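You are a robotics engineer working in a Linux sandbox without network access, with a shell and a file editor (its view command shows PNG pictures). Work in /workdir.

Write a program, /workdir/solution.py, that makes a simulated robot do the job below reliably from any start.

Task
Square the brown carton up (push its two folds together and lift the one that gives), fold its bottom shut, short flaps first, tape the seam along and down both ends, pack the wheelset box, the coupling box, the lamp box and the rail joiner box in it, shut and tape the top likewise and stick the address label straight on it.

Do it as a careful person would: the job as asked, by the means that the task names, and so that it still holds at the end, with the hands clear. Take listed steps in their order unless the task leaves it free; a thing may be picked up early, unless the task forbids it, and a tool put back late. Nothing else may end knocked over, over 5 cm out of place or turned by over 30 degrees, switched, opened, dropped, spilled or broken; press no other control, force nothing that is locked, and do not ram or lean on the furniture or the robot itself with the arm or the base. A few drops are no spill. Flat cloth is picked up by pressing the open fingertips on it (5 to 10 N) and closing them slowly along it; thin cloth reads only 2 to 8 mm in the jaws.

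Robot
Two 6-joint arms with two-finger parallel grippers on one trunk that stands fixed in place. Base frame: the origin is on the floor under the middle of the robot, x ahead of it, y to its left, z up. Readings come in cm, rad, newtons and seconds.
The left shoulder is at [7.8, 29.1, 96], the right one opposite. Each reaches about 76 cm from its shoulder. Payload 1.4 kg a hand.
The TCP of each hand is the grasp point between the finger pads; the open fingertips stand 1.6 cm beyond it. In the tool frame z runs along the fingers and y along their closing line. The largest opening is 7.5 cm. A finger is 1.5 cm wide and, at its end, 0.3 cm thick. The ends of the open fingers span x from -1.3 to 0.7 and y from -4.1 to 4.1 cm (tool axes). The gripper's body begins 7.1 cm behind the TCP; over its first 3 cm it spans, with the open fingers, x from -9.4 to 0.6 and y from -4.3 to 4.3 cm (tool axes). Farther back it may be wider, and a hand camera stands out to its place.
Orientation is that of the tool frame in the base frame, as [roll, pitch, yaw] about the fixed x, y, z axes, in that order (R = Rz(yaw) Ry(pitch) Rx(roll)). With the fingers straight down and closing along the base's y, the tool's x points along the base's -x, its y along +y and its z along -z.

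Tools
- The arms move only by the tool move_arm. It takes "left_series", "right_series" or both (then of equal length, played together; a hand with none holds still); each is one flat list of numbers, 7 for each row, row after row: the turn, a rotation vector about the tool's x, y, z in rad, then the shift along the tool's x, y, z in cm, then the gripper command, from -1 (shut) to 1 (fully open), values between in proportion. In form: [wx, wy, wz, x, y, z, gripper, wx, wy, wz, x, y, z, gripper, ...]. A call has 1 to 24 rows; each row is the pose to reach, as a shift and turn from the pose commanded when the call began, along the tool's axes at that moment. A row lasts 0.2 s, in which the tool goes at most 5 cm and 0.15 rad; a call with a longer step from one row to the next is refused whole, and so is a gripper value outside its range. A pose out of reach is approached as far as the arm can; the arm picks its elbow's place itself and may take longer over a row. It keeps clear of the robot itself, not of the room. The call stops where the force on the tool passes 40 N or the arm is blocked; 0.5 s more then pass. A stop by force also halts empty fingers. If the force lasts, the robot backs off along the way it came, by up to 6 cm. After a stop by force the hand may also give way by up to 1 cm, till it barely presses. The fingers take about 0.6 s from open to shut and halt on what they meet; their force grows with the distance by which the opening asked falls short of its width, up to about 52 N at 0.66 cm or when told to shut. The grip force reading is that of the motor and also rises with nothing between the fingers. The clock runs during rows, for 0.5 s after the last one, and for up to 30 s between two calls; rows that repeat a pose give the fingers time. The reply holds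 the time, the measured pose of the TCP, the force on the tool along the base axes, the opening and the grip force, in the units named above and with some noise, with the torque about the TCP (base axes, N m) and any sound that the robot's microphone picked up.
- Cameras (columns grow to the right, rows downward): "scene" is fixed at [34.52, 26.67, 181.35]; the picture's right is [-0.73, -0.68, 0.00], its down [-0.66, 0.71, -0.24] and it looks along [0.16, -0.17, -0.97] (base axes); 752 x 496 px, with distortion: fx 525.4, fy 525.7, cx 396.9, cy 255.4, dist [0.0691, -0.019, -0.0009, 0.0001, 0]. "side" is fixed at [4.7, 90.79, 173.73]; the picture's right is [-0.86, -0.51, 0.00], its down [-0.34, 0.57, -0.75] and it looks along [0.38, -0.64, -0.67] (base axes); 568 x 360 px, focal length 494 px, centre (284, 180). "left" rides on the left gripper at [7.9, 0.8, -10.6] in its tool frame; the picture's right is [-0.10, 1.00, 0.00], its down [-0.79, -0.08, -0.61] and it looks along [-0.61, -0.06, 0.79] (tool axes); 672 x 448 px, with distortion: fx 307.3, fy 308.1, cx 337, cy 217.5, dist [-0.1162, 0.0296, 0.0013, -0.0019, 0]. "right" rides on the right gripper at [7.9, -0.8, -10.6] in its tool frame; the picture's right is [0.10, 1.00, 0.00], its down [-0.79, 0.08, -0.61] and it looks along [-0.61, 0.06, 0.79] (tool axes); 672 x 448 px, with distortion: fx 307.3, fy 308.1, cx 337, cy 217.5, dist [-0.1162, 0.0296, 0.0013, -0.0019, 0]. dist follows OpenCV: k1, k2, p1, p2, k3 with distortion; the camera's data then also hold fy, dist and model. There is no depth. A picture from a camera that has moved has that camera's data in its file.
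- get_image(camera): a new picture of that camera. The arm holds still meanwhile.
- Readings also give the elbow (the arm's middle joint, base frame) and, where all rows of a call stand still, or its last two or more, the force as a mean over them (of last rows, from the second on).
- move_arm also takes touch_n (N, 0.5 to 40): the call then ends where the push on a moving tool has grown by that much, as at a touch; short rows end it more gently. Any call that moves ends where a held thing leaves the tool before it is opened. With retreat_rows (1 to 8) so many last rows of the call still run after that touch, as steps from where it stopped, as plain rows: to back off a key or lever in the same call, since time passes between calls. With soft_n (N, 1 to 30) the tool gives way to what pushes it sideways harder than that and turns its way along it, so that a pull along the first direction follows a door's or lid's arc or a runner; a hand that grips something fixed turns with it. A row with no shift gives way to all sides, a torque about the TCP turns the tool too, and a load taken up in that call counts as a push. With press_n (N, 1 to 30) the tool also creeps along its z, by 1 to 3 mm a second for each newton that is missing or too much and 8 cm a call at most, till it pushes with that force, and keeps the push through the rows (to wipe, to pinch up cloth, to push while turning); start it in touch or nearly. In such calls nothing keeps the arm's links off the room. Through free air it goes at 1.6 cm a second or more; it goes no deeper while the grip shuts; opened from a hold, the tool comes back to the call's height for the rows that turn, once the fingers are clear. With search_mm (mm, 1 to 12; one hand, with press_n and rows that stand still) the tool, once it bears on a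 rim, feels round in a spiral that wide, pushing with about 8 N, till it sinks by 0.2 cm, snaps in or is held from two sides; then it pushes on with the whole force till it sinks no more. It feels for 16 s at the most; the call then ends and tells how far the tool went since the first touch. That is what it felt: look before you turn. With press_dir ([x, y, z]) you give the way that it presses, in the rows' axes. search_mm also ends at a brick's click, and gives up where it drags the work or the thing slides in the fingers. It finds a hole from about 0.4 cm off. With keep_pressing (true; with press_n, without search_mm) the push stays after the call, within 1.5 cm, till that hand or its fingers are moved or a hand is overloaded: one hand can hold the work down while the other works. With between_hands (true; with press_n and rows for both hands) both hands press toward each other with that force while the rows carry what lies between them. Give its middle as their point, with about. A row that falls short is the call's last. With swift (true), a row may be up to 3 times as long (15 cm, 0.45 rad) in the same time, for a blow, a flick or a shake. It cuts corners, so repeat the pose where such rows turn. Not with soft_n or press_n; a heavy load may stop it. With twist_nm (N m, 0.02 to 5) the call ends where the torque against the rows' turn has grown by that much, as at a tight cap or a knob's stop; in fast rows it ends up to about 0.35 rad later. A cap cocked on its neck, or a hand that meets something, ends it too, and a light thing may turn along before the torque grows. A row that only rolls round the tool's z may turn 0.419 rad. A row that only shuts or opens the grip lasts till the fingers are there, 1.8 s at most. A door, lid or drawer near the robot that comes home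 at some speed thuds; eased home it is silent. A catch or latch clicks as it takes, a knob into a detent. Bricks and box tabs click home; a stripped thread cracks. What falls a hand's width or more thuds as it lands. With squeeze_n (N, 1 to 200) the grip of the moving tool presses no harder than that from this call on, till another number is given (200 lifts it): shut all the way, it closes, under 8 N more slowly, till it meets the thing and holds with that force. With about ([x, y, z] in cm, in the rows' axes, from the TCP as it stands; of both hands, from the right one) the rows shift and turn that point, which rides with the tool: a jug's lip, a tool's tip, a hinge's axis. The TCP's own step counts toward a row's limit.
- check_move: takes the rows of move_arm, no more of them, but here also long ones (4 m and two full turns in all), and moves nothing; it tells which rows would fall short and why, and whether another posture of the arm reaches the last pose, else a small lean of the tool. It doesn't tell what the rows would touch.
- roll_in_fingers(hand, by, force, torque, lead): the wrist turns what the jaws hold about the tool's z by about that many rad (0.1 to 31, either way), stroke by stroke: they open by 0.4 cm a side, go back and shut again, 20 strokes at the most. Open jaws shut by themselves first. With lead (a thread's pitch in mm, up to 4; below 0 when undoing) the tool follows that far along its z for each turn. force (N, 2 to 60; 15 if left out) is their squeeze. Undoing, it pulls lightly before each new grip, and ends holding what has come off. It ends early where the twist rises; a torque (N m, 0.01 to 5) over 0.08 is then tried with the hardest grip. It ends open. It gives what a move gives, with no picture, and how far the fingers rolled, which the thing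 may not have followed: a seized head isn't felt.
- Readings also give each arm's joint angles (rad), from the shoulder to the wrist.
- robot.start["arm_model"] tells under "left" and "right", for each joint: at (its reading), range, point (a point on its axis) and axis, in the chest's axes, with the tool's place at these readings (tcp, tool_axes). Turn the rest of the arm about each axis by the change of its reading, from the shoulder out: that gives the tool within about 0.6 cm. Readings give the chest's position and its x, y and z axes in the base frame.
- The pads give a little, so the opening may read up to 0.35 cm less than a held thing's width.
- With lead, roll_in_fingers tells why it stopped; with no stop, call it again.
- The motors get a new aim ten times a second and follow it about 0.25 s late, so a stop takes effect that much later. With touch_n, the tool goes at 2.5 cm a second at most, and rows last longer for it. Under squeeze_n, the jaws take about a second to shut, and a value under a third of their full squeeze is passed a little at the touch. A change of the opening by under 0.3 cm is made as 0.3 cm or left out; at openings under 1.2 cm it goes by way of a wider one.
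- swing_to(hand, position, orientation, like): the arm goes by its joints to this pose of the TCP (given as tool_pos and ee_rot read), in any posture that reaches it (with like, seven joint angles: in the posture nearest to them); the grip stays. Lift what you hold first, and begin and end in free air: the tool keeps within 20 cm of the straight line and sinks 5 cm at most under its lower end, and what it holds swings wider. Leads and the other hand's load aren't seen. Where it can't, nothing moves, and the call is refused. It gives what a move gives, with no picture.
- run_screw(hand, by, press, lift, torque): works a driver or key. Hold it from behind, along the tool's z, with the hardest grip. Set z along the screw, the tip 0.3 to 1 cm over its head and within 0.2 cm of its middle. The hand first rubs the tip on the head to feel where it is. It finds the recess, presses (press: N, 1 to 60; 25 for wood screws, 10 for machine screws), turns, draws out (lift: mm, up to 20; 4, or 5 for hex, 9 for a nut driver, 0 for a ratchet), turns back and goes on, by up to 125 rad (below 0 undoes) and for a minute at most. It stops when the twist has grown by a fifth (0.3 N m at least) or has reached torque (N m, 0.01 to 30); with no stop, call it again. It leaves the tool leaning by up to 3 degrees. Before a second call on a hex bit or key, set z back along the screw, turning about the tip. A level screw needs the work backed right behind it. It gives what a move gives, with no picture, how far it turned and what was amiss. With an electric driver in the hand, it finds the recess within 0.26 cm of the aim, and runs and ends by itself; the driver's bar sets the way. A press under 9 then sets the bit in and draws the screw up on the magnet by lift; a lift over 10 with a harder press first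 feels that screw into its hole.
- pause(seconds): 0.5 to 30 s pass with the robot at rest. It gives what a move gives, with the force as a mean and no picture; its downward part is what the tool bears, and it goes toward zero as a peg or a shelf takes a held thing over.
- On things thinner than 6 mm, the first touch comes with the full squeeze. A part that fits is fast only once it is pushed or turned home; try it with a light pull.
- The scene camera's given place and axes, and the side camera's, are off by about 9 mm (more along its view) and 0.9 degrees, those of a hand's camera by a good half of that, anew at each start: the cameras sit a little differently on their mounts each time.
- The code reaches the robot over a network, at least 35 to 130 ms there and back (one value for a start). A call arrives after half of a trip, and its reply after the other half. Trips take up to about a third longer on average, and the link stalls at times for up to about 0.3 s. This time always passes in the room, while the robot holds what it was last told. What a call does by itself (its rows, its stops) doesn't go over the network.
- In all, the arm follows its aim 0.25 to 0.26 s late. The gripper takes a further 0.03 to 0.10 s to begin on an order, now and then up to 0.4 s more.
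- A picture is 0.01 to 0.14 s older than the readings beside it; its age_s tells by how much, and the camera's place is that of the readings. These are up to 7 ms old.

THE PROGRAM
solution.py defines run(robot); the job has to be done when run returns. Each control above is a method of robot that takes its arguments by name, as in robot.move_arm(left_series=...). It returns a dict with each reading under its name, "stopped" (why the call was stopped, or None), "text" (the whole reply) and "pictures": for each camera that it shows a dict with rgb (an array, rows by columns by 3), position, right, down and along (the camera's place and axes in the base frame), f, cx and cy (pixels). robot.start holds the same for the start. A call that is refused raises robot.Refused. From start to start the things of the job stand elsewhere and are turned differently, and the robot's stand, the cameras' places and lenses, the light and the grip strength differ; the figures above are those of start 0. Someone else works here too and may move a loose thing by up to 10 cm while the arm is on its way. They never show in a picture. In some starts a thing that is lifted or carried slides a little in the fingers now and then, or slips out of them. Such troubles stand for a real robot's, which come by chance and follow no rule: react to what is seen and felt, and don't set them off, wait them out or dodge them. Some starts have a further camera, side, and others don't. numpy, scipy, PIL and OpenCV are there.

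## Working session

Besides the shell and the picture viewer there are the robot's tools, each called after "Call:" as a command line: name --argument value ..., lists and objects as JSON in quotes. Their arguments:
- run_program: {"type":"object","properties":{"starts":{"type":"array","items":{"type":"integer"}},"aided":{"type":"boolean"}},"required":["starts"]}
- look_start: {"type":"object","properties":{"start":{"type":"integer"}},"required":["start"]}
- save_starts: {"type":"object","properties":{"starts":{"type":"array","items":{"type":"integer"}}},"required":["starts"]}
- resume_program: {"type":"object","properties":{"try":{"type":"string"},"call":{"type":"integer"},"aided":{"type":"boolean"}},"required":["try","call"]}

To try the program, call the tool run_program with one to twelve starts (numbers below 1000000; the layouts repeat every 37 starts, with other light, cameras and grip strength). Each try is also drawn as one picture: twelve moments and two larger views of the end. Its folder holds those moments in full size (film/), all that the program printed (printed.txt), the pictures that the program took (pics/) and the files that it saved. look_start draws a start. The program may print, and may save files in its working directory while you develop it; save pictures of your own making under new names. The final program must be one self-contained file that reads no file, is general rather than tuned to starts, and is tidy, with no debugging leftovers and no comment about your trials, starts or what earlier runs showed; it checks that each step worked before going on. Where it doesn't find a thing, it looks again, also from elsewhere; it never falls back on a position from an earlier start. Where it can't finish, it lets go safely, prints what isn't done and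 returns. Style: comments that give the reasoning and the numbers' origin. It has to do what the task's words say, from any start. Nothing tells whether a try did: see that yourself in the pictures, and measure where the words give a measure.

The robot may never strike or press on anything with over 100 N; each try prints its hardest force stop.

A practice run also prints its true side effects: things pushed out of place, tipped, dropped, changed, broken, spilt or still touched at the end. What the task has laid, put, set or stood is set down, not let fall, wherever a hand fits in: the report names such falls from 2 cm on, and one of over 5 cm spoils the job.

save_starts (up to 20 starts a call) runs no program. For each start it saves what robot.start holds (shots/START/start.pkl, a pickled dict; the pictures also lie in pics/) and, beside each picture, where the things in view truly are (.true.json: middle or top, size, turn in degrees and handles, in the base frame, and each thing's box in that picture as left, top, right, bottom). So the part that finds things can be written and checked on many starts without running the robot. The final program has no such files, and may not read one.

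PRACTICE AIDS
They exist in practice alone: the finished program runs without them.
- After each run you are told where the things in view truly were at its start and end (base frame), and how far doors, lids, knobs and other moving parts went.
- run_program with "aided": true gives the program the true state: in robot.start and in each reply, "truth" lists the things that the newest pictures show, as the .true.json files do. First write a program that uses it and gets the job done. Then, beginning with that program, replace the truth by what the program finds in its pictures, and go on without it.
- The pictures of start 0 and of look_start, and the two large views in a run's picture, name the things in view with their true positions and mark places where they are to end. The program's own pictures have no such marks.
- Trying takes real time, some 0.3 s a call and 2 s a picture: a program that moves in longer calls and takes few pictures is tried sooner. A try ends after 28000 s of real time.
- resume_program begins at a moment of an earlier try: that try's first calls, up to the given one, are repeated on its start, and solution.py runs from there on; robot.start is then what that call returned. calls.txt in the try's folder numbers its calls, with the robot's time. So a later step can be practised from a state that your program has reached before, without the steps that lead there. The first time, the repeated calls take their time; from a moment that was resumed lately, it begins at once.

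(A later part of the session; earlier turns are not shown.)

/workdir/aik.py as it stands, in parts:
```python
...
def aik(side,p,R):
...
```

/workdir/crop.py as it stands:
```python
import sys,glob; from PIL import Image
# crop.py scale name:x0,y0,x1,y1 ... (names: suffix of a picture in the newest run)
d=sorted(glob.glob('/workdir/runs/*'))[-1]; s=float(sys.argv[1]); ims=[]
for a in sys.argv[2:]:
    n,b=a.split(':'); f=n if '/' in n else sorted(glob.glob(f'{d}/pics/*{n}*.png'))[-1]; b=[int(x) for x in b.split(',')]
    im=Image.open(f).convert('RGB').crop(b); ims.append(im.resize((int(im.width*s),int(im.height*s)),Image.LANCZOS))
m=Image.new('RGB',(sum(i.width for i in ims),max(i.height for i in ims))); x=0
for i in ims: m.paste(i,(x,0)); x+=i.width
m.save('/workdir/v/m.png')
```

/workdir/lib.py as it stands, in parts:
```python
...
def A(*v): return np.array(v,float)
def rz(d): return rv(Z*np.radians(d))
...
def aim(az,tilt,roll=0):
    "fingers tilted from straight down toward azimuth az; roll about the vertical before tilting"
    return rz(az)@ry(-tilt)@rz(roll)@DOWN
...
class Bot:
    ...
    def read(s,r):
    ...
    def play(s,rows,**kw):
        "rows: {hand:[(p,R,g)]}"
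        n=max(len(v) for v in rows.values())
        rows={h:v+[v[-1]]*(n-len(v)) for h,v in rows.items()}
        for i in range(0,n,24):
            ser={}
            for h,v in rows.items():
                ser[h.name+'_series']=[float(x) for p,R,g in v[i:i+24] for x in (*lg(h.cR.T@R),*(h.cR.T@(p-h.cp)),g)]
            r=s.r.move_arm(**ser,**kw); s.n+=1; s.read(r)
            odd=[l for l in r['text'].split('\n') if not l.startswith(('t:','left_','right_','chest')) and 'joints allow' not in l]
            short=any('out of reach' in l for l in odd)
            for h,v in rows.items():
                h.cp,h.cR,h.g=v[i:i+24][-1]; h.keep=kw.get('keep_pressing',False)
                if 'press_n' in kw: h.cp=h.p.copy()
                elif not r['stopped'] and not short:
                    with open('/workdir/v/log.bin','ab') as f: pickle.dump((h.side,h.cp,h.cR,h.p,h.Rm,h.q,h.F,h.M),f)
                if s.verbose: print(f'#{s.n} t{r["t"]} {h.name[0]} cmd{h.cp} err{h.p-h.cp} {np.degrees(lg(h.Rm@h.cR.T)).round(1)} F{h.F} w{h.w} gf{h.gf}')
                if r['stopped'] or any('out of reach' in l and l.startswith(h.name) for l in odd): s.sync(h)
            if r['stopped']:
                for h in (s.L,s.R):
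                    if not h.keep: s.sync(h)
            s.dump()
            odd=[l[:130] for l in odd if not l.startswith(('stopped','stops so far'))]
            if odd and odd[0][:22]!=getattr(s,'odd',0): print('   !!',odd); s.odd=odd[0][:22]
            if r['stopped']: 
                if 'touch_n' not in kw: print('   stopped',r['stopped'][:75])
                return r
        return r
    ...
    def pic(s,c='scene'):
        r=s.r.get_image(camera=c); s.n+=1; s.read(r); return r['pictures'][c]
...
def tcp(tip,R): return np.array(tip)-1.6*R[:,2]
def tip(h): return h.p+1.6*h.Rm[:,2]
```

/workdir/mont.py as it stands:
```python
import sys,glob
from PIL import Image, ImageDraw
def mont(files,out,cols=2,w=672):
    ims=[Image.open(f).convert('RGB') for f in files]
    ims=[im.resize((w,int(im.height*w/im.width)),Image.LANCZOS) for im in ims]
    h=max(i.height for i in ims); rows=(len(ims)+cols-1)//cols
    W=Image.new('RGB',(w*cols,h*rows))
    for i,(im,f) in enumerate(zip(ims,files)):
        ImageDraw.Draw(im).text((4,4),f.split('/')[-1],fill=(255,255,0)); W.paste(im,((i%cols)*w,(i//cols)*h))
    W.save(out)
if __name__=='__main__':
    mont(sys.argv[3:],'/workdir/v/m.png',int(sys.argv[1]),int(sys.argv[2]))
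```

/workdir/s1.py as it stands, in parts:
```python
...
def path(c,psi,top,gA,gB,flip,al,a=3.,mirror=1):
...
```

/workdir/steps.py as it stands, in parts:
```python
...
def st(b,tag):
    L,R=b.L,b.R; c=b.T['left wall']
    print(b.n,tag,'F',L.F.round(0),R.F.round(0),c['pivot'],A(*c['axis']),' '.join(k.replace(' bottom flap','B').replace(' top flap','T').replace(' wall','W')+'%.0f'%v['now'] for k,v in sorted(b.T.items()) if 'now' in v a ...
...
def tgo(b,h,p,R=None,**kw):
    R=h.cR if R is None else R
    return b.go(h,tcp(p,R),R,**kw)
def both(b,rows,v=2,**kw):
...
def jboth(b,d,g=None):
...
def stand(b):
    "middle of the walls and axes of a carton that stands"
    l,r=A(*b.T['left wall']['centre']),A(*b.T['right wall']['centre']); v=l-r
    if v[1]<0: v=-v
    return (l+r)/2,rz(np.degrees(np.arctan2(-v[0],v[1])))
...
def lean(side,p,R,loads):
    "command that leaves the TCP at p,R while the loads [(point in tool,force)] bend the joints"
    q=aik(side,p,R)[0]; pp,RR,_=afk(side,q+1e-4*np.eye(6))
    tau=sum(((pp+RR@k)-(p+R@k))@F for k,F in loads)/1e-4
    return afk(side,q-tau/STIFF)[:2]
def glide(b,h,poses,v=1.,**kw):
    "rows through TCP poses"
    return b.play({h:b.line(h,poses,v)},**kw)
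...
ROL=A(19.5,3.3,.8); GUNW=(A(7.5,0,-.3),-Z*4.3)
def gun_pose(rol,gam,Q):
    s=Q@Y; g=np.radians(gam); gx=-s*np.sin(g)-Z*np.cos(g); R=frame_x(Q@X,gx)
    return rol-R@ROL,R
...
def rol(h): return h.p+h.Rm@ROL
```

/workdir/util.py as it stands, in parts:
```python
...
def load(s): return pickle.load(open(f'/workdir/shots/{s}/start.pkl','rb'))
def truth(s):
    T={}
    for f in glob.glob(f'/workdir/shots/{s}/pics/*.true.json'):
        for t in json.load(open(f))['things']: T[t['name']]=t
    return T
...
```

View /workdir/v/m.png

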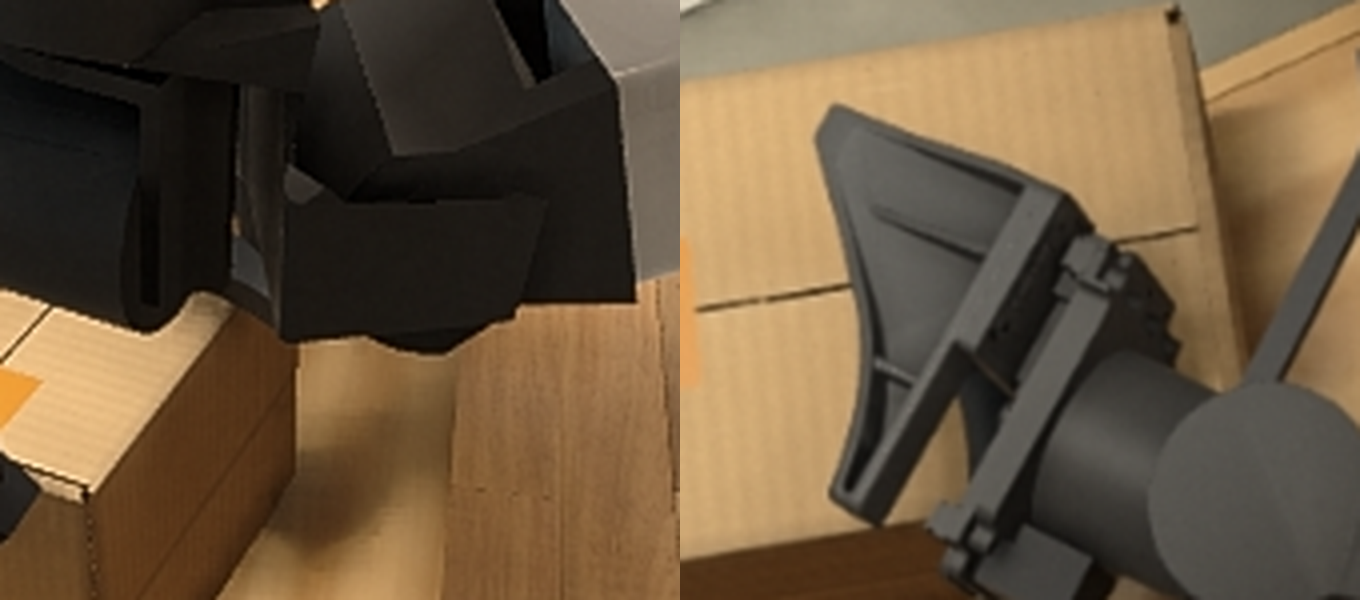

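```bash
cd /workdir; python3 crop.py 3.5 176_side:160,170,280,300 179_side:160,170,280,300 180_scene:140,220,270,350
```

```text
(no output)
```

View /workdir/v/m.png

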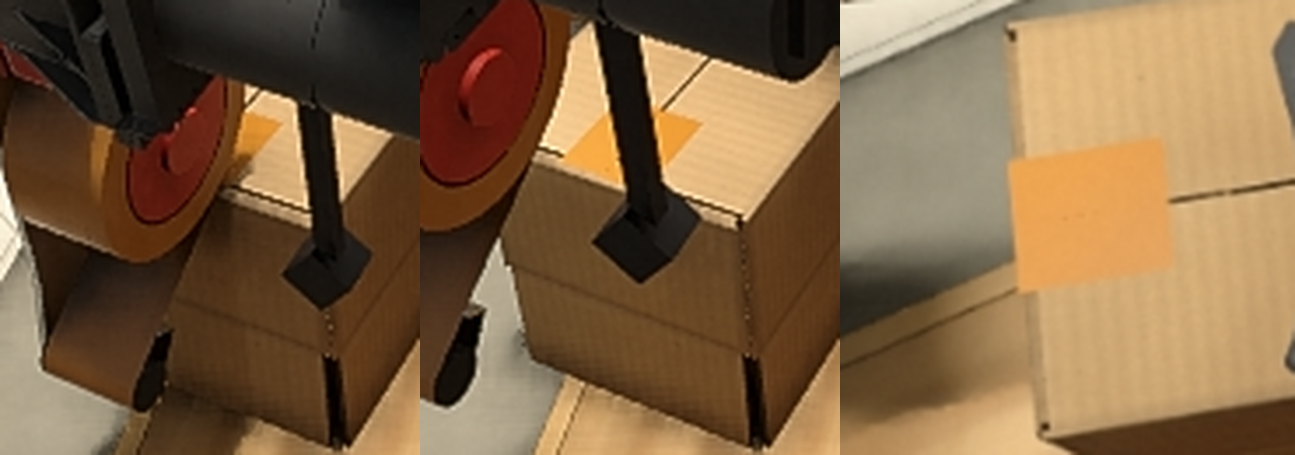

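```bash
cd /workdir
cat > solution.py <<'E'
import sys; sys.path.insert(0,'/workdir')
from steps import *
def run(robot):
    b=Bot(robot); L,R=b.L,b.R; b.verbose=False; b.odd='heard: rip'
    c,Q=stand(b)
    def to(y,z,gam,F,x=1.2):
        r=glide(b,L,[lean(1,*gun_pose(c+Q@A(x,y,z),gam,Q),[GUNW,(ROL,Q@A(*F))])],v=.5)
        odd=[l for l in r['text'].split('\n') if not l.startswith(('t:','left','right_','chest'))]
        print(b.n,gam,Q.T@(rol(L)-c),odd,Q.T@L.F,b.T['left wall']['pivot'])
    to(10.5,6.6,45,(0,0,0)); to(12.6,6.4,55,(0,0,0)); to(12.6,4.2,58,(0,0,0)); b.pic('scene'); print(b.T['red tape gun'],L.p,L.Rm)
    to(12.1,4.2,58,(0,2,0)); to(12.1,4.2,58,(0,4,0));to(12.1,4.2,58,(0,7,0)); to(12.1,3,58,(0,7,1)); to(12.1,1.5,58,(0,7,1));to(12.1,0,58,(0,7,1)); b.pic('side')
    to(12.1,0,45,(0,5,0)); to(12.3,0,35,(0,4,0)); to(24,6,10,(0,0,0)); b.pic('side'); b.pic('scene')
E
```

```text
(no output)
```

Call:
resume_program --try "050_start31" --call 120 --aided true

```text
start 31: the program ran to its end; ended at 271 s after 16 calls; force stops 0; side effects: pk gun is still touched; carton front bottom is still touched; picture: runs/052_start31/film.png
truly, at the start (base frame, cm): brown carton middle [48.0, 20.5, 80.2], turned -90.0 degrees; wheelset box middle [45.0, -12.7, 83.1], turned 0.0 degrees; brown carton inside top [44.0, 20.5, 87.6], turned -90.0 degrees; coupling box middle [44.9, -22.1, 82.6], turned 2.0 degrees; lamp box middle [55.3, -12.7, 82.8], turned -2.0 degrees; rail joiner box middle [55.0, -22.1, 82.7], turned -2.0 degrees; address label middle [67.0, -17.5, 88.9], turned -90.0 degrees; spares board middle [56.0, -17.5, 80.7], turned -90.0 degrees; brown carton back bottom flap middle [39.7, 6.0, 81.1], turned to 0.0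 degrees (shut 90.0, open 0.0); brown carton right bottom flap middle [40.1, 2.7, 80.4], turned to -0.0 degrees (shut 90.0, open 0.0); brown carton front bottom flap middle [39.7, 20.5, 80.2], turned to 0.0 degrees (shut 90.0, open 0.0); brown carton left bottom flap middle [40.1, 23.8, 80.8], turned to 0.0 degrees (shut 90.0, open 0.0); brown carton back wall middle [48.0, 6.0, 81.1], turned to 178.0 degrees (shut 90.0, open 0.0); label feeder middle [69.6, -17.5, 85.1], turned -90.0 degrees; brown carton right wall middle [48.0, 2.7, 80.4], turned to 2.0 degrees (shut 90.0, open 0.0); brown carton left wall middle [48.0, 23.8, 80.8], turned to 2.0 degrees (shut 90.0, open 0.0)
truly, at the end (base frame, cm): brown carton middle [44.8, 15.8, 91.9], turned -106.0 degrees; wheelset box middle [45.0, -12.7, 83.1], turned 0.0 degrees; brown carton inside top [52.0, 13.7, 95.7], turned -106.0 degrees; coupling box middle [44.9, -22.1, 82.6], turned 2.0 degrees; lamp box middle [55.3, -12.7, 82.8], turned -2.0 degrees; rail joiner box middle [55.0, -22.1, 82.7], turned -2.0 degrees; address label middle [67.0, -17.5, 88.9], turned -90.0 degrees; brown carton back bottom flap middle [55.6, 12.7, 96.2], turned to 89.6 degrees (shut 90.0, open 0.0); brown carton right bottom flap middle [50.1, 7.0, 95.9], turned to 90.0 degrees (shut 90.0, open 0.0); brown carton front bottom flap middle [48.4, 14.8, 96.3], turned to 90.3 degrees (shut 90.0, open 0.0); red tape gun middle [57.7, 34.4, 112.7], turned -99.0 degrees; brown carton left bottom flap middle [54.0, 20.4, 95.9], turned to 90.0 degrees (shut 90.0, open 0.0); brown carton back wall middle [59.1, 11.7, 91.5], turned to 90.2 degrees (shut 90.0, open 0.0); brown carton right wall middle [49.0, 3.5, 91.7], turned to 89.8 degrees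 (shut 90.0, open 0.0); brown carton left wall middle [54.9, 24.0, 91.7], turned to 89.8 degrees (shut 90.0, open 0.0); brown carton right top flap middle [48.8, 3.6, 83.8], turned to 0.3 degrees (shut 90.0, open 0.0)
truly, parts that move: brown carton back bottom flap turns from 90 (shut) to 0 (open) degrees: 0 at the start, 0 to 89.8 on the way, 89.6 at the end; brown carton right bottom flap turns from 90 (shut) to 0 (open) degrees: -0 at the start, -0 to 90 on the way, 90 at the end; brown carton front bottom flap turns from 90 (shut) to 0 (open) degrees: 0 at the start, 0 to 90.3 on the way, 90.3 at the end; brown carton left bottom flap turns from 90 (shut) to 0 (open) degrees: 0 at the start, 0 to 90 on the way, 90 at the end; brown carton back wall turns from 90 (shut) to 0 (open) degrees: 178 at the start, 90.1 to 178 on the way, 90.2 at the end; brown carton right wall turns from 90 (shut) to 0 (open) degrees: 2 at the start, 2 to 89.9 on the way, 89.8 at the end; brown carton left wall turns from 90 (shut) to 0 (open) degrees: 2 at the start, 2 to 89.9 on the way, 89.8 at the end; brown carton back top flap turns from 90 (shut) to 0 (open) degrees: 18 at the start, 18 to 18.2 on the way, 18.1 at the end
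121 45 [ 1.58 10.9   6.75] [] [-2.27 -1.16 -5.2 ] [61.7, 22.0, 91.5]
122 55 [ 1.41 12.92  6.48] [] [-0.7  -1.55 -3.1 ] [61.7, 22.0, 91.5]
123 58 [ 1.51 12.81  4.4 ] [] [ 1.66  1.09 -2.5 ] [61.7, 22.0, 91.5]
{'name': 'red tape gun', 'centre': [57.9, 34.6, 107.8], 'size': [30.7, 12.5, 5.8], 'yaw': -105.0, 'tilt': 91, 'foot_top_z': [94.2, 121.4], 'handles': [[60.1, 43.1, 111.5]]} [ 59.84  39.89 109.63] [[-0.22  0.17  0.96]
 [-0.8   0.53 -0.28]
 [-0.55 -0.83  0.02]]
125 58 [ 1.28 12.04  4.4 ] [] [ 0.19  3.38 -2.6 ] [61.7, 22.0, 91.5]
126 58 [ 1.15 11.93  4.41] ['heard: rip'] [ 0.22  4.01 -5.7 ] [61.7, 22.0, 91.5]
127 58 [ 1.06 11.67  4.37] [] [ 0.54  6.18 -3.8 ] [61.7, 22.0, 91.5]
128 58 [ 0.91 11.68  3.05] ['heard: rip'] [-0.54  5.56 -2.7 ] [61.7, 21.9, 91.5]
129 58 [ 0.9  11.68  1.41] [] [-1.01  6.88 -2.8 ] [61.7, 21.9, 91.5]
130 58 [ 0.84 11.71 -0.18] ['heard: rip'] [ 1.17  6.15 -2.9 ] [61.7, 21.9, 91.5]
132 45 [ 1.  11.7 -0. ] [] [ 1.04  4.76 -4.  ] [61.8, 21.9, 91.5]
   !! ['heard: snap']
133 35 [ 1.28 11.99  0.21] ['heard: snap'] [ 0.15  3.89 -3.2 ] [61.8, 21.8, 91.6]
134 10 [ 1.78 24.29  6.79] [] [-2.66 -2.   -5.1 ] [61.8, 21.8, 91.6]
```

```bash
cd /workdir; f=$(ls runs/052_start31/pics/*side.png | head -1); python3 crop.py 3.5 $f:160,170,280,300 side:160,170,280,300 scene:140,220,270,350
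```

```text
(no output)
```

View /workdir/v/m.png

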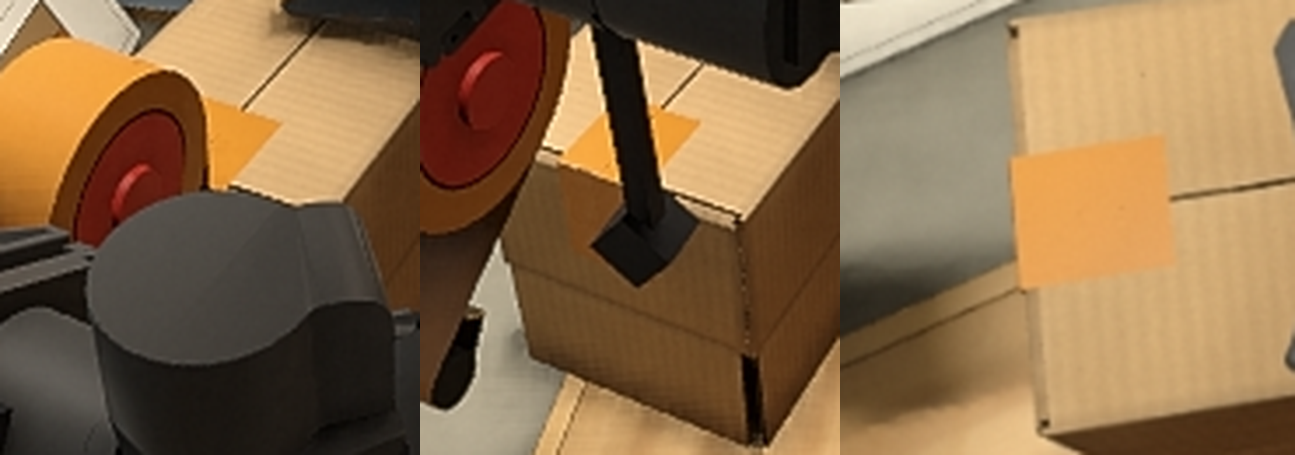

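```bash
cd /workdir
cat > t1.py <<'E'
from steps import *
for ps in (-16,0,10):
  for c in (A(51.8,13.85,91.9),A(46.5,15,91.9),A(46.5,15,84.7),A(46.5,10,91.9)):
    Q=rz(ps); out=[]
    for az in (0,15,30,45):
      for roll in (90,-90):
        Rr=Q@aim(az,72,roll); q,m,D=aik(-1,tcp(c+Q@A(-4.2,4,4.9),Rr),Rr); out.append(m)
    g=[aik(1,*gun_pose(c+Q@A(0,y,z),gam,Q))[1] for y,z,gam in ((-12,0,-5),(-12,0,5),(-12,11,0),(-9,6,10),(0,6,30),(12,6,55),(12,0,55),(12,0,33))]
    print(ps,c,A(*out),A(*g))
print(aim(0,72,90)[:,0])
E
python3 t1.py
```

```text
-16 [51.8  13.85 91.9 ] [-0.77 -0.53 -0.18 -0.03  0.26  0.22  0.59  0.37] [0.96 1.03 0.78 1.17 1.05 0.82 0.79 0.95]
-16 [46.5 15.  91.9] [-0.82 -0.79 -0.15 -0.15  0.32  0.15  0.69  0.33] [0.86 0.87 0.91 1.01 0.89 0.74 0.74 0.85]
-16 [46.5 15.  84.7] [-0.73 -0.79 -0.06 -0.15  0.4   0.15  0.72  0.33] [0.7  0.67 0.91 0.75 0.64 0.69 0.44 0.62]
-16 [46.5 10.  91.9] [-0.41 -0.69  0.23 -0.09  0.68  0.19  0.7   0.35] [0.78 0.87 0.8  1.   0.91 0.86 0.72 0.8 ]
0 [51.8  13.85 91.9 ] [-0.04 -0.02  0.39  0.22  0.67  0.37  0.55  0.49] [0.67 0.73 0.43 0.83 0.98 0.85 0.69 0.75]
0 [46.5 15.  91.9] [-0.02 -0.14  0.46  0.16  0.71  0.33  0.58  0.46] [0.58 0.65 0.62 0.75 0.83 0.71 0.54 0.6 ]
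0 [46.5 15.  84.7] [ 0.08 -0.14  0.54  0.16  0.71  0.33  0.58  0.46] [0.58 0.65 0.62 0.75 0.57 0.51 0.31 0.39]
0 [46.5 10.  91.9] [ 0.37 -0.08  0.69  0.19  0.69  0.36  0.57  0.48] [0.52 0.57 0.44 0.65 0.87 0.64 0.46 0.57]
10 [51.8  13.85 91.9 ] [0.34 0.16 0.7  0.33 0.59 0.45 0.47 0.56] [0.51 0.56 0.19 0.63 0.97 0.66 0.48 0.62]
10 [46.5 15.  91.9] [0.39 0.08 0.77 0.28 0.63 0.42 0.51 0.53] [0.43 0.48 0.45 0.55 0.82 0.55 0.35 0.49]
10 [46.5 15.  84.7] [0.47 0.08 0.77 0.28 0.63 0.42 0.51 0.53] [0.43 0.48 0.46 0.55 0.56 0.31 0.18 0.25]
10 [46.5 10.  91.9] [0.59 0.12 0.75 0.31 0.61 0.44 0.49 0.56] [0.37 0.41 0.21 0.46 0.79 0.5  0.29 0.48]
[-0. -1. -0.]
```

```bash
cd /workdir; cat > solution.py <<'E'
import sys; sys.path.insert(0,'/workdir')
from steps import *
def run(robot):
    b=Bot(robot); L,R=b.L,b.R; b.verbose=False; b.odd='heard: rip'
    c,Q=stand(b)
    def to(y,z,gam,F,x=1.2,v=.5):
        r=glide(b,L,[lean(1,*gun_pose(c+Q@A(x,y,z),gam,Q),[GUNW,(ROL,Q@A(*F))])],v=v)
        odd=[l for l in r['text'].split('\n') if not l.startswith(('t:','left','right_','chest'))]
        print(b.n,gam,Q.T@(rol(L)-c),odd,Q.T@L.F,b.T['left wall']['pivot'],b.T['back bottom flap']['now'],b.T['front bottom flap']['now'])
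    to(6,14,30,(0,0,0),v=2)
    tgo(b,R,tip(R)+Z*5-Q@X*2,v=.7); tgo(b,R,tip(R)+Z*3-Q@X*8,v=2); b.pic('scene'); st(b,'free')
    c,Q=stand(b); O=Q@aim(30,72,-90)
    def at(a,r=3.6,gap=.7): t=np.radians(a); return c+Q@A(-7.4+r*np.sin(t)-gap*np.cos(t),4,4.6+r*np.cos(t)+gap*np.sin(t))
    both(b,{R:[(at(50,gap=4),O)]}); both(b,{R:[(at(a),O) for a in (55,65,75,85)]},v=.6); st(b,'85')
    glide(b,R,[lean(-1,tcp(at(90),O),O,[(Z*1.6,Z*14)])],v=.5); st(b,'held'); print(Q.T@(tip(R)-c))
    to(-14,14,0,(0,0,0),v=2); to(-13.5,0,0,(0,0,0),v=1.5); b.pic('right'); b.pic('scene')
    to(-12,0,0,(0,-2,0)); to(-12,0,0,(0,-6,0)); to(-12,2,0,(0,-6,0)); to(-12,4.2,0,(0,-6,0)); b.pic('right')
    to(-12.5,4.6,0,(0,0,0)); to(-12.5,11,0,(0,0,0),v=1); to(-9.8,11,5,(0,0,0),x=2); b.pic('right')
    to(-9.8,8,5,(0,0,3),x=1.5); to(-9.8,6.1,5,(0,0,8)); to(-9.8,6.1,5,(0,0,11)); to(-6,6.1,15,(0,-2,11)); b.pic('right'); b.pic('scene')
    to(2,6.1,25,(0,-2,11)); to(10.5,6.1,38,(0,-2,11)); b.pic('scene'); st(b,'end')
E
```

```text
(no output)
```

Call:
resume_program --try "050_start31" --call 115 --aided true

```text
start 31: the program crashed; ended at 244 s after 6 calls; force stops 0; side effects: pk gun is still touched; picture: runs/053_start31/film.png
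truly, at the start (base frame, cm): brown carton middle [48.0, 20.5, 80.2], turned -90.0 degrees; wheelset box middle [45.0, -12.7, 83.1], turned 0.0 degrees; brown carton inside top [44.0, 20.5, 87.6], turned -90.0 degrees; coupling box middle [44.9, -22.1, 82.6], turned 2.0 degrees; lamp box middle [55.3, -12.7, 82.8], turned -2.0 degrees; rail joiner box middle [55.0, -22.1, 82.7], turned -2.0 degrees; address label middle [67.0, -17.5, 88.9], turned -90.0 degrees; spares board middle [56.0, -17.5, 80.7], turned -90.0 degrees; brown carton back bottom flap middle [39.7, 6.0, 81.1], turned to 0.0 degrees (shut 90.0, open 0.0); brown carton right bottom flap middle [40.1, 2.7, 80.4], turned to -0.0 degrees (shut 90.0, open 0.0); brown carton front bottom flap middle [39.7, 20.5, 80.2], turned to 0.0 degrees (shut 90.0, open 0.0); brown carton left bottom flap middle [40.1, 23.8, 80.8], turned to 0.0 degrees (shut 90.0, open 0.0); brown carton back wall middle [48.0, 6.0, 81.1], turned to 178.0 degrees (shut 90.0, open 0.0); label feeder middle [69.6, -17.5, 85.1], turned -90.0 degrees; brown carton right wall middle [48.0, 2.7, 80.4], turned to 2.0 degrees (shut 90.0, open 0.0); brown carton left wall middle [48.0, 23.8, 80.8], turned to 2.0 degrees (shut 90.0, open 0.0)
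truly, at the end (base frame, cm): brown carton middle [43.0, 15.3, 91.9], turned -106.0 degrees; wheelset box middle [45.0, -12.7, 83.1], turned 0.0 degrees; brown carton inside top [50.1, 13.3, 95.8], turned -106.0 degrees; coupling box middle [44.9, -22.1, 82.6], turned 2.0 degrees; lamp box middle [55.3, -12.7, 82.8], turned -2.0 degrees; rail joiner box middle [55.0, -22.1, 82.7], turned -2.0 degrees; address label middle [67.0, -17.5, 88.9], turned -90.0 degrees; red tape gun middle [54.1, 22.1, 120.7], turned -102.0 degrees; brown carton front bottom flap middle [45.8, 14.5, 98.7], turned to 52.7 degrees (shut 90.0, open 0.0); brown carton back bottom flap middle [54.6, 11.9, 98.8], turned to 49.7 degrees (shut 90.0, open 0.0); brown carton right bottom flap middle [48.2, 6.5, 96.2], turned to 87.0 degrees (shut 90.0, open 0.0); brown carton left bottom flap middle [52.0, 20.0, 96.2], turned to 87.2 degrees (shut 90.0, open 0.0); brown carton right wall middle [47.2, 3.0, 91.9], turned to 89.7 degrees (shut 90.0, open 0.0); brown carton left wall middle [53.1, 23.5, 91.9], turned to 89.7 degrees (shut 90.0, open 0.0); brown carton back wall middle [57.3, 11.2, 91.9], turned to 90.3 degrees (shut 90.0, open 0.0); brown carton front top flap middle [43.1, 15.3, 83.6], turned to 2.0 degrees (shut 90.0, open 0.0)
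truly, parts that move: brown carton back bottom flap turns from 90 (shut) to 0 (open) degrees: 0 at the start, 0 to 83.2 on the way, 49.7 at the end; brown carton right bottom flap turns from 90 (shut) to 0 (open) degrees: -0 at the start, -0 to 89.7 on the way, 87 at the end; brown carton front bottom flap turns from 90 (shut) to 0 (open) degrees: 0 at the start, 0 to 90 on the way, 52.7 at the end; brown carton left bottom flap turns from 90 (shut) to 0 (open) degrees: 0 at the start, 0 to 89.7 on the way, 87.2 at the end; brown carton back wall turns from 90 (shut) to 0 (open) degrees: 178 at the start, 90.1 to 178 on the way, 90.3 at the end; brown carton right wall turns from 90 (shut) to 0 (open) degrees: 2 at the start, 2 to 89.9 on the way, 89.7 at the end; brown carton left wall turns from 90 (shut) to 0 (open) degrees: 2 at the start, 2 to 89.9 on the way, 89.7 at the end; brown carton back top flap turns from 90 (shut) to 0 (open) degrees: 18 at the start, 7 to 18 on the way, 7 at the end
116 30 [ 1.71  6.26 14.54] [] [-2.06 -0.06 -5.9 ] [61.7, 22.0, 91.5] 83.2 90.0
119 free F [-1. -0. -5.] [1. 2. 0.] [60.0, 21.3, 91.9] [0. 0. 1.] backB50 backT7 frontB53 frontT2 leftB87 leftW90 rightB87
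   !! ['right hand out of reach, approached as far as the arm can: row 7 (row 7: joint 6 at its end (1 is at the shoulder); short by 0.3 c']
Traceback (most recent call last):
  File "solution.py", line 14, in run
    both(b,{R:[(at(50,gap=4),O)]}); both(b,{R:[(at(a),O) for a in (55,65,75,85)]},v=.6); st(b,'85')
    ~~~~^^^^^^^^^^^^^^^^^^^^^^^^^^
  File "/workdir/steps.py", line 26, in both
    return b.play(out,**kw)
           ~~~~~~^^^^^^^^^^
  File "/workdir/lib.py", line 58, in play
    r=s.r.move_arm(**ser,**kw); s.n+=1; s.read(r)
Refused: row 1 steps farther than a row can; nothing moved
```

```bash
cd /workdir; python3 - <<'E'
s=open('solution.py').read()
a=s.index("    to(6,14,30,(0,0,0),v=2)"); e=s.index("    c,Q=stand(b); O=")
s=s[:a]+"    b.pic('scene')\n"+s[e:]
s=s.replace("both(b,{R:[(at(50,gap=4),O)]});","obs(b,'carton',c-Z*2,Q,(7.5,10.8,8)); jboth(b,{R:(at(50,gap=4),O)});")
open('solution.py','w').write(s)
E
```

```text
(no output)
```

Call:
resume_program --try "053_start31" --call 118 --aided true

```text
start 31: the program crashed; ended at 286 s after 26 calls; force stops 0; side effects: carton front bottom is still touched; pk gun is still touched; picture: runs/054_start31/film.png
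truly, at the start (base frame, cm): brown carton middle [48.0, 20.5, 80.2], turned -90.0 degrees; wheelset box middle [45.0, -12.7, 83.1], turned 0.0 degrees; brown carton inside top [44.0, 20.5, 87.6], turned -90.0 degrees; coupling box middle [44.9, -22.1, 82.6], turned 2.0 degrees; lamp box middle [55.3, -12.7, 82.8], turned -2.0 degrees; rail joiner box middle [55.0, -22.1, 82.7], turned -2.0 degrees; address label middle [67.0, -17.5, 88.9], turned -90.0 degrees; spares board middle [56.0, -17.5, 80.7], turned -90.0 degrees; brown carton back bottom flap middle [39.7, 6.0, 81.1], turned to 0.0 degrees (shut 90.0, open 0.0); brown carton right bottom flap middle [40.1, 2.7, 80.4], turned to -0.0 degrees (shut 90.0, open 0.0); brown carton front bottom flap middle [39.7, 20.5, 80.2], turned to 0.0 degrees (shut 90.0, open 0.0); brown carton left bottom flap middle [40.1, 23.8, 80.8], turned to 0.0 degrees (shut 90.0, open 0.0); brown carton back wall middle [48.0, 6.0, 81.1], turned to 178.0 degrees (shut 90.0, open 0.0); label feeder middle [69.6, -17.5, 85.1], turned -90.0 degrees; brown carton right wall middle [48.0, 2.7, 80.4], turned to 2.0 degrees (shut 90.0, open 0.0); brown carton left wall middle [48.0, 23.8, 80.8], turned to 2.0 degrees (shut 90.0, open 0.0)
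truly, at the end (base frame, cm): brown carton middle [46.1, 15.1, 91.9], turned -110.0 degrees; wheelset box middle [45.0, -12.7, 83.1], turned 0.0 degrees; brown carton inside top [53.1, 12.5, 95.8], turned -110.0 degrees; coupling box middle [44.9, -22.1, 82.6], turned 2.0 degrees; lamp box middle [55.3, -12.7, 82.8], turned -2.0 degrees; rail joiner box middle [55.0, -22.1, 82.7], turned -2.0 degrees; address label middle [67.0, -17.5, 88.9], turned -90.0 degrees; brown carton front bottom flap middle [49.6, 13.8, 96.4], turned to 90.3 degrees (shut 90.0, open 0.0); red tape gun middle [46.0, 0.4, 112.2], turned -97.0 degrees; brown carton front top flap middle [46.1, 15.1, 83.6], turned to -0.1 degrees (shut 90.0, open 0.0); brown carton left bottom flap middle [55.8, 19.3, 96.0], turned to 90.0 degrees (shut 90.0, open 0.0); brown carton right bottom flap middle [50.6, 6.3, 96.0], turned to 90.0 degrees (shut 90.0, open 0.0); brown carton left wall middle [56.9, 22.9, 91.9], turned to 92.5 degrees (shut 90.0, open 0.0); brown carton back bottom flap middle [57.7, 11.5, 98.8], turned to 49.4 degrees (shut 90.0, open 0.0); brown carton left top flap middle [56.9, 22.9, 84.0], turned to -0.0 degrees (shut 90.0, open 0.0); brown carton back wall middle [60.3, 10.6, 91.9], turned to 87.5 degrees (shut 90.0, open 0.0)
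truly, parts that move: brown carton back bottom flap turns from 90 (shut) to 0 (open) degrees: 0 at the start, 0 to 83.2 on the way, 49.4 at the end; brown carton right bottom flap turns from 90 (shut) to 0 (open) degrees: -0 at the start, -0 to 90 on the way, 90 at the end; brown carton front bottom flap turns from 90 (shut) to 0 (open) degrees: 0 at the start, 0 to 90.3 on the way, 90.3 at the end; brown carton left bottom flap turns from 90 (shut) to 0 (open) degrees: 0 at the start, 0 to 90 on the way, 90 at the end; brown carton back wall turns from 90 (shut) to 0 (open) degrees: 178 at the start, 87.5 to 178 on the way, 87.5 at the end; brown carton right wall turns from 90 (shut) to 0 (open) degrees: 2 at the start, 2 to 92.5 on the way, 92.5 at the end; brown carton left wall turns from 90 (shut) to 0 (open) degrees: 2 at the start, 2 to 92.5 on the way, 92.5 at the end; brown carton back top flap turns from 90 (shut) to 0 (open) degrees: 18 at the start, 7 to 18 on the way, 7 at the end
122 85 F [-1. -0. -5.] [-3.  1.  7.] [62.9, 20.2, 91.8] [0.01 0.   1.  ] backB50 backT7 frontB52 frontT-3 leftB87 leftW90 rightB87
123 held F [-0. -0. -4.] [ 1.  2. 10.] [63.6, 19.8, 91.9] [0. 0. 1.] backB49 backT7 frontB77 leftB89 leftW90 rightB89
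[-4.58  3.22  1.55]
124 0 [  1.16 -14.17  14.19] [] [-2.63  1.53 -6.9 ] [63.6, 19.8, 91.9] 49.4 77.8
125 0 [  1.5  -13.49   0.36] [] [ 0.62 -0.34 -3.6 ] [63.6, 19.8, 91.9] 49.4 78.0
128 0 [  1.42 -11.75   0.28] [] [-0.56 -2.03 -5.5 ] [63.6, 19.8, 91.9] 49.4 78.1
129 0 [  1.22 -11.1    0.05] [] [ 0.99 -5.96 -3.7 ] [63.8, 20.5, 91.9] 49.4 78.2
130 0 [  1.09 -11.06   1.7 ] [] [ 0.57 -5.97 -5.7 ] [63.8, 20.5, 91.9] 49.4 78.2
131 0 [  1.04 -11.1    3.79] [] [ 0.19 -5.36 -5.4 ] [63.8, 20.5, 91.9] 49.4 78.2
133 0 [  1.5  -12.48   4.91] [] [-2.26  2.06 -5.  ] [63.8, 20.5, 91.9] 49.4 78.6
134 0 [  1.55 -12.53  11.39] [] [-1.75  1.37 -6.2 ] [63.8, 20.5, 91.9] 49.4 78.7
135 5 [ 2.37 -9.67 11.48] [] [ 2.16 -1.36 -2.9 ] [63.8, 20.5, 91.9] 49.4 78.8
137 5 [ 1.07 -9.27  7.11] [] [ 0.91 -0.99 -2.2 ] [63.8, 20.5, 91.9] 49.4 83.6
138 5 [ 1.31 -9.44  6.08] [] [0.51 0.77 2.9 ] [63.8, 20.5, 91.9] 49.4 90.3
139 5 [ 1.34 -9.32  5.92] [] [-0.08  0.29 10.1 ] [63.8, 20.5, 91.9] 49.4 90.3
   !! ['left hand out of reach, approached as far as the arm can: row 1 (row 1: the arm would meet the other arm; short by 0.4 cm and 0.0 ']
140 15 [ 1.36 -9.36  5.9 ] [] [-0.34 -0.62 10.2 ] [63.8, 20.5, 91.9] 49.4 90.3
Traceback (most recent call last):
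  File "solution.py", line 19, in run
    to(2,6.1,25,(0,-2,11)); to(10.5,6.1,38,(0,-2,11)); b.pic('scene'); st(b,'end')
    ~~^^^^^^^^^^^^^^^^^^^^
  File "solution.py", line 7, in to
    r=glide(b,L,[lean(1,*gun_pose(c+Q@A(x,y,z),gam,Q),[GUNW,(ROL,Q@A(*F))])],v=v)
  File "/workdir/steps.py", line 201, in glide
    return b.play({h:b.line(h,poses,v)},**kw)
           ~~~~~~^^^^^^^^^^^^^^^^^^^^^^^^^^^^
  File "/workdir/lib.py", line 58, in play
    r=s.r.move_arm(**ser,**kw); s.n+=1; s.read(r)
Refused: row 1 steps farther than a row can; nothing moved
```

```bash
cd /workdir; ls runs/054_start31/film | tail -4; python3 mont.py 2 680 $(ls runs/054_start31/pics/*scene.png | tail -1) $(ls runs/054_start31/pics/*right.png | tail -1) $(ls runs/054_start31/film/* | tail -2); grep -n "other arm" runs/054_start31/*.txt | cut -c1-400
```

```text
08_279s.png
09_285s.png
10_285s.png
11_286s.png
runs/054_start31/printed.txt:16:   !! ['left hand out of reach, approached as far as the arm can: row 1 (row 1: the arm would meet the other arm; short by 0.4 cm and 0.0 ']
```

View /workdir/v/m.png

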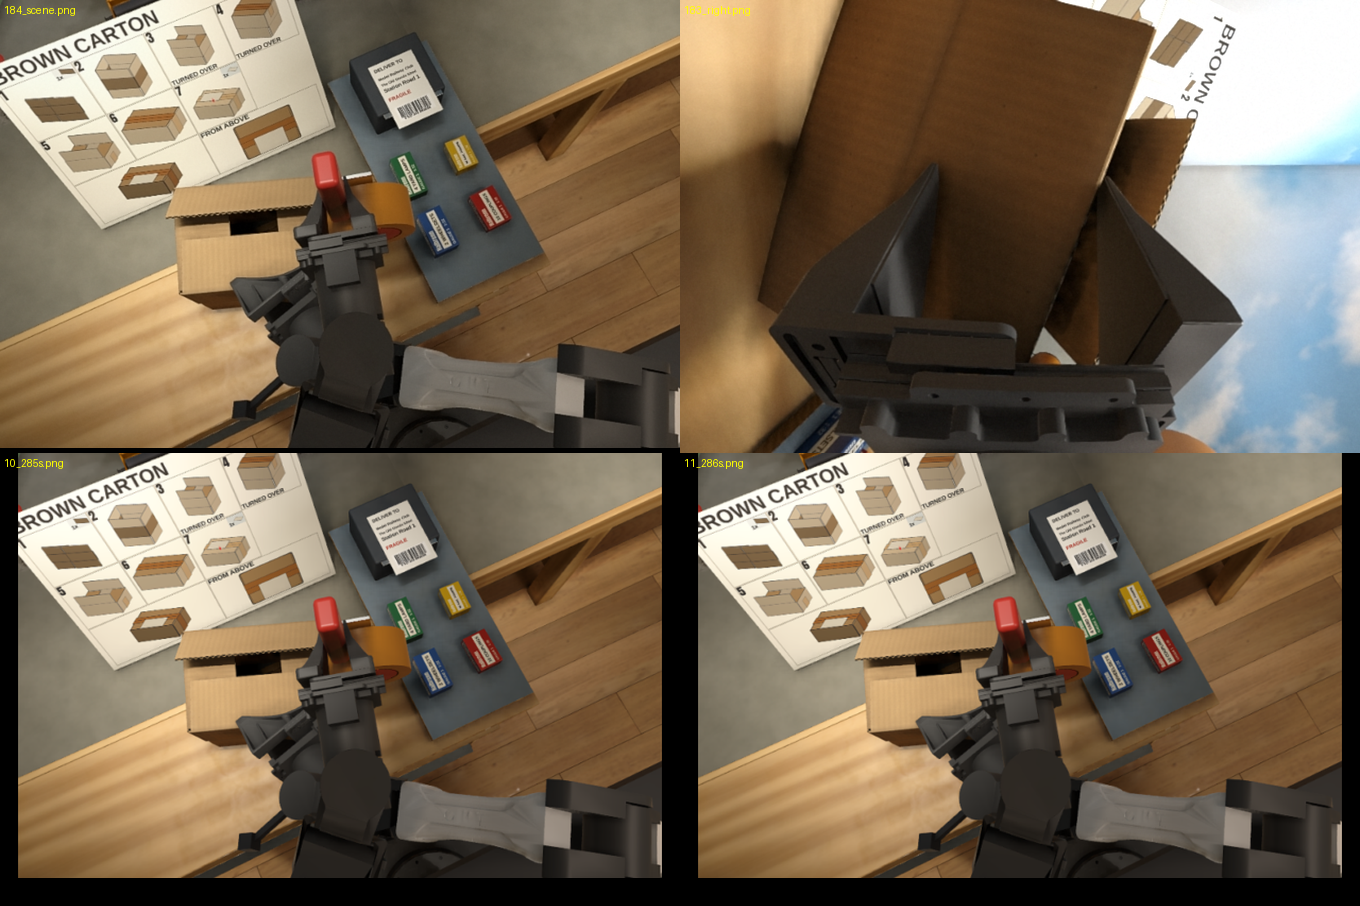

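```bash
cd /workdir; python3 - <<'E'
s=open('solution.py').read()
s=s.replace("jboth(b,{R:(at(50,gap=4),O)});","jboth(b,{R:(at(50,gap=4),O)},-1);")
s=s.replace("both(b,{R:[(at(a),O) for a in (55,65,75,85)]},v=.6); st(b,'85')","both(b,{R:[(at(52),O)]},v=.6); glide(b,R,[lean(-1,tcp(at(a),O),O,[(Z*1.6,Z*F)]) for a,F in ((53,6),(60,11),(70,12),(80,13))],v=.5); st(b,'80')")
s=s.replace("A(-7.4+r*np.sin(t)-gap*np.cos(t),4,","A(-7.4+r*np.sin(t)-gap*np.cos(t),6,")
open('solution.py','w').write(s)
s=open('lib.py').read()
s=s.replace("""            if r['stopped']: 
""","""            if short: return r
            if r['stopped']: 
""")
open('lib.py','w').write(s)
E
```

```text
(no output)
```

Call:
resume_program --try "053_start31" --call 118 --aided true

```text
start 31: the program ran to its end; ended at 288 s after 28 calls; force stops 0; side effects: pk gun is still touched; picture: runs/055_start31/film.png
truly, at the start (base frame, cm): brown carton middle [48.0, 20.5, 80.2], turned -90.0 degrees; wheelset box middle [45.0, -12.7, 83.1], turned 0.0 degrees; brown carton inside top [44.0, 20.5, 87.6], turned -90.0 degrees; coupling box middle [44.9, -22.1, 82.6], turned 2.0 degrees; lamp box middle [55.3, -12.7, 82.8], turned -2.0 degrees; rail joiner box middle [55.0, -22.1, 82.7], turned -2.0 degrees; address label middle [67.0, -17.5, 88.9], turned -90.0 degrees; spares board middle [56.0, -17.5, 80.7], turned -90.0 degrees; brown carton back bottom flap middle [39.7, 6.0, 81.1], turned to 0.0 degrees (shut 90.0, open 0.0); brown carton right bottom flap middle [40.1, 2.7, 80.4], turned to -0.0 degrees (shut 90.0, open 0.0); brown carton front bottom flap middle [39.7, 20.5, 80.2], turned to 0.0 degrees (shut 90.0, open 0.0); brown carton left bottom flap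 middle [40.1, 23.8, 80.8], turned to 0.0 degrees (shut 90.0, open 0.0); brown carton back wall middle [48.0, 6.0, 81.1], turned to 178.0 degrees (shut 90.0, open 0.0); label feeder middle [69.6, -17.5, 85.1], turned -90.0 degrees; brown carton right wall middle [48.0, 2.7, 80.4], turned to 2.0 degrees (shut 90.0, open 0.0); brown carton left wall middle [48.0, 23.8, 80.8], turned to 2.0 degrees (shut 90.0, open 0.0)
truly, at the end (base frame, cm): brown carton middle [47.5, 14.6, 91.8], turned -106.0 degrees; wheelset box middle [45.0, -12.7, 83.1], turned 0.0 degrees; brown carton inside top [54.6, 12.5, 95.8], turned -106.0 degrees; coupling box middle [44.9, -22.1, 82.6], turned 2.0 degrees; lamp box middle [55.3, -12.7, 82.8], turned -2.0 degrees; rail joiner box middle [55.0, -22.1, 82.7], turned -2.0 degrees; address label middle [67.0, -17.5, 88.9], turned -90.0 degrees; brown carton front top flap middle [46.9, 14.7, 83.6], turned to -10.0 degrees (shut 90.0, open 0.0); red tape gun middle [46.4, 1.3, 112.4], turned -97.0 degrees; brown carton front bottom flap middle [51.0, 13.6, 96.4], turned to 90.0 degrees (shut 90.0, open 0.0); brown carton left bottom flap middle [56.6, 19.3, 96.0], turned to 89.7 degrees (shut 90.0, open 0.0); brown carton left wall middle [57.6, 22.8, 91.8], turned to 90.2 degrees (shut 90.0, open 0.0); brown carton left top flap middle [57.6, 22.8, 84.0], turned to -0.0 degrees (shut 90.0, open 0.0); brown carton right bottom flap middle [52.7, 5.8, 96.0], turned to 89.7 degrees (shut 90.0, open 0.0); brown carton back top flap middle [61.3, 10.7, 83.6], turned to 9.0 degrees (shut 90.0, open 0.0); brown carton back wall middle [61.8, 10.6, 91.8], turned to 89.8 degrees (shut 90.0, open 0.0)
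truly, parts that move: brown carton back bottom flap turns from 90 (shut) to 0 (open) degrees: 0 at the start, 0 to 83.2 on the way, 49.1 at the end; brown carton right bottom flap turns from 90 (shut) to 0 (open) degrees: -0 at the start, -0 to 89.7 on the way, 89.7 at the end; brown carton front bottom flap turns from 90 (shut) to 0 (open) degrees: 0 at the start, 0 to 90 on the way, 90 at the end; brown carton left bottom flap turns from 90 (shut) to 0 (open) degrees: 0 at the start, 0 to 89.7 on the way, 89.7 at the end; brown carton back wall turns from 90 (shut) to 0 (open) degrees: 178 at the start, 89.8 to 178 on the way, 89.8 at the end; brown carton right wall turns from 90 (shut) to 0 (open) degrees: 2 at the start, 2 to 90.2 on the way, 90.2 at the end; brown carton left wall turns from 90 (shut) to 0 (open) degrees: 2 at the start, 2 to 90.2 on the way, 90.2 at the end; brown carton back top flap turns from 90 (shut) to 0 (open) degrees: 18 at the start, 7 to 18 on the way, 9 at the end
123 80 F [-0. -0. -4.] [-4. -2. 16.] [63.7, 19.8, 91.6] [0.01 0.   1.  ] backB50 backT7 frontB56 frontT-10 leftB88 leftW90 rightB87
124 held F [-0.  0. -4.] [-3. -1. 17.] [64.2, 19.6, 91.8] [0. 0. 1.] backB49 backT7 frontB53 frontT-10 leftB87 leftW90 rightB87
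[-4.14  5.8   4.11]
125 0 [  1.34 -14.36  14.41] [] [-1.55  1.43 -6.8 ] [64.2, 19.6, 91.8] 49.3 53.2
   !! ['the left wrist leant on something, up to 7 N']
126 0 [  1.89 -13.88   1.05] ['the left wrist leant on something, up to 7 N'] [-0.78 -0.54 -1.8 ] [64.2, 19.6, 91.8] 49.3 53.2
129 0 [  1.59 -11.83   0.54] ['the left wrist leant on something, up to 7 N'] [ 1.09 -2.7  -3.  ] [64.2, 19.6, 91.8] 49.3 53.1
130 0 [  1.5  -11.4    0.41] ['the left wrist leant on something, up to 5 N'] [ 1.62 -6.71 -3.  ] [64.2, 19.7, 91.8] 49.3 51.9
131 0 [  1.08 -11.11   1.69] [] [ 1.01 -4.6  -5.4 ] [64.3, 20.5, 91.8] 49.1 51.9
132 0 [  1.01 -11.     3.79] [] [ 0.56 -4.11 -4.7 ] [64.3, 20.8, 91.9] 49.1 51.9
134 0 [  1.4  -12.39   4.9 ] [] [-1.91  1.22 -4.6 ] [64.3, 20.8, 91.9] 49.1 51.8
135 0 [  1.54 -12.52  11.43] [] [-1.64  0.26 -4.9 ] [64.3, 20.8, 91.9] 49.1 51.8
136 5 [ 2.49 -9.74 11.48] [] [ 0.77 -0.51 -3.1 ] [64.3, 20.8, 91.9] 49.1 51.8
138 5 [ 1.3  -9.48  7.56] [] [ 1.1 -0.2 -0.4] [64.3, 20.8, 91.9] 49.1 74.1
139 5 [ 1.3  -9.39  6.02] [] [-0.34 -1.35  6.9 ] [64.4, 20.8, 91.8] 49.1 89.9
140 5 [ 1.26 -9.36  5.87] [] [-0.55 -0.26  8.6 ] [64.4, 20.8, 91.8] 49.1 90.0
   !! ['left hand out of reach, approached as far as the arm can: row 5 (row 5: the arm would meet the other arm; short by 0.5 cm and 0.0 ']
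141 15 [ 1.39 -8.94  5.81] [] [-0.72 -2.19 10.  ] [64.5, 20.7, 91.8] 49.1 90.0
144 25 [ 1.39 -8.94  5.8 ] [] [ 0.05 -1.96  9.7 ] [64.5, 20.7, 91.8] 49.1 90.0
145 38 [ 1.38 -8.93  5.81] [] [-0.95 -0.69 10.7 ] [64.5, 20.7, 91.8] 49.1 90.0
146 end F [-1. -0. 11.] [-1. -0.  1.] [64.5, 20.7, 91.8] [0. 0. 1.] backB49 backT9 frontB90 frontT-10 leftB90 leftW90 rightB90
```

```bash
cd /workdir
python3 - <<'E'
from util import *
for s in range(37):
    T=truth(s); d=load(s); g=T.get('red tape gun'); B=T['spares board']; c=T.get('brown carton'); f=T.get('label feeder')
    yaw=np.radians(B['yaw']); u=np.array([np.cos(yaw),np.sin(yaw)]); v=np.array([-u[1],u[0]])
    C=np.array([np.array(B['centre'][:2])+a*u*B['size'][0]/2+b*v*B['size'][1]/2 for a in(1,-1) for b in (1,-1)]); C=C[np.argsort(-C[:,1])][:2]; C=C[np.argsort(C[:,0])]
    print(s,'cart',c and (c['centre'][:2],c['yaw']),'edge',C.round().astype(int).tolist(),'feed',f and f['centre'][:2],'gun',g and (g['handles'][0][:2],g['yaw']),'side' in d['pictures'])
E
```

```text
0 cart ([48.3, 27.5], -67.0) edge [[41, -3], [83, -4]] feed None gun None True
1 cart ([43.0, 20.5], -90.0) edge [[30, -8], [72, -8]] feed [64.6, -17.5] gun None True
2 cart ([50.9, 20.3], -89.0) edge [[36, -7], [78, -9]] feed [70.3, -18.1] gun None True
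3 cart ([44.9, 33.0], -79.0) edge [[43, 2], [84, -9]] feed [47.6, -9.4] gun None TrueTraceback (most recent call last):
  File "<stdin>", line 3, in <module>
KeyError: 'spares board'
```

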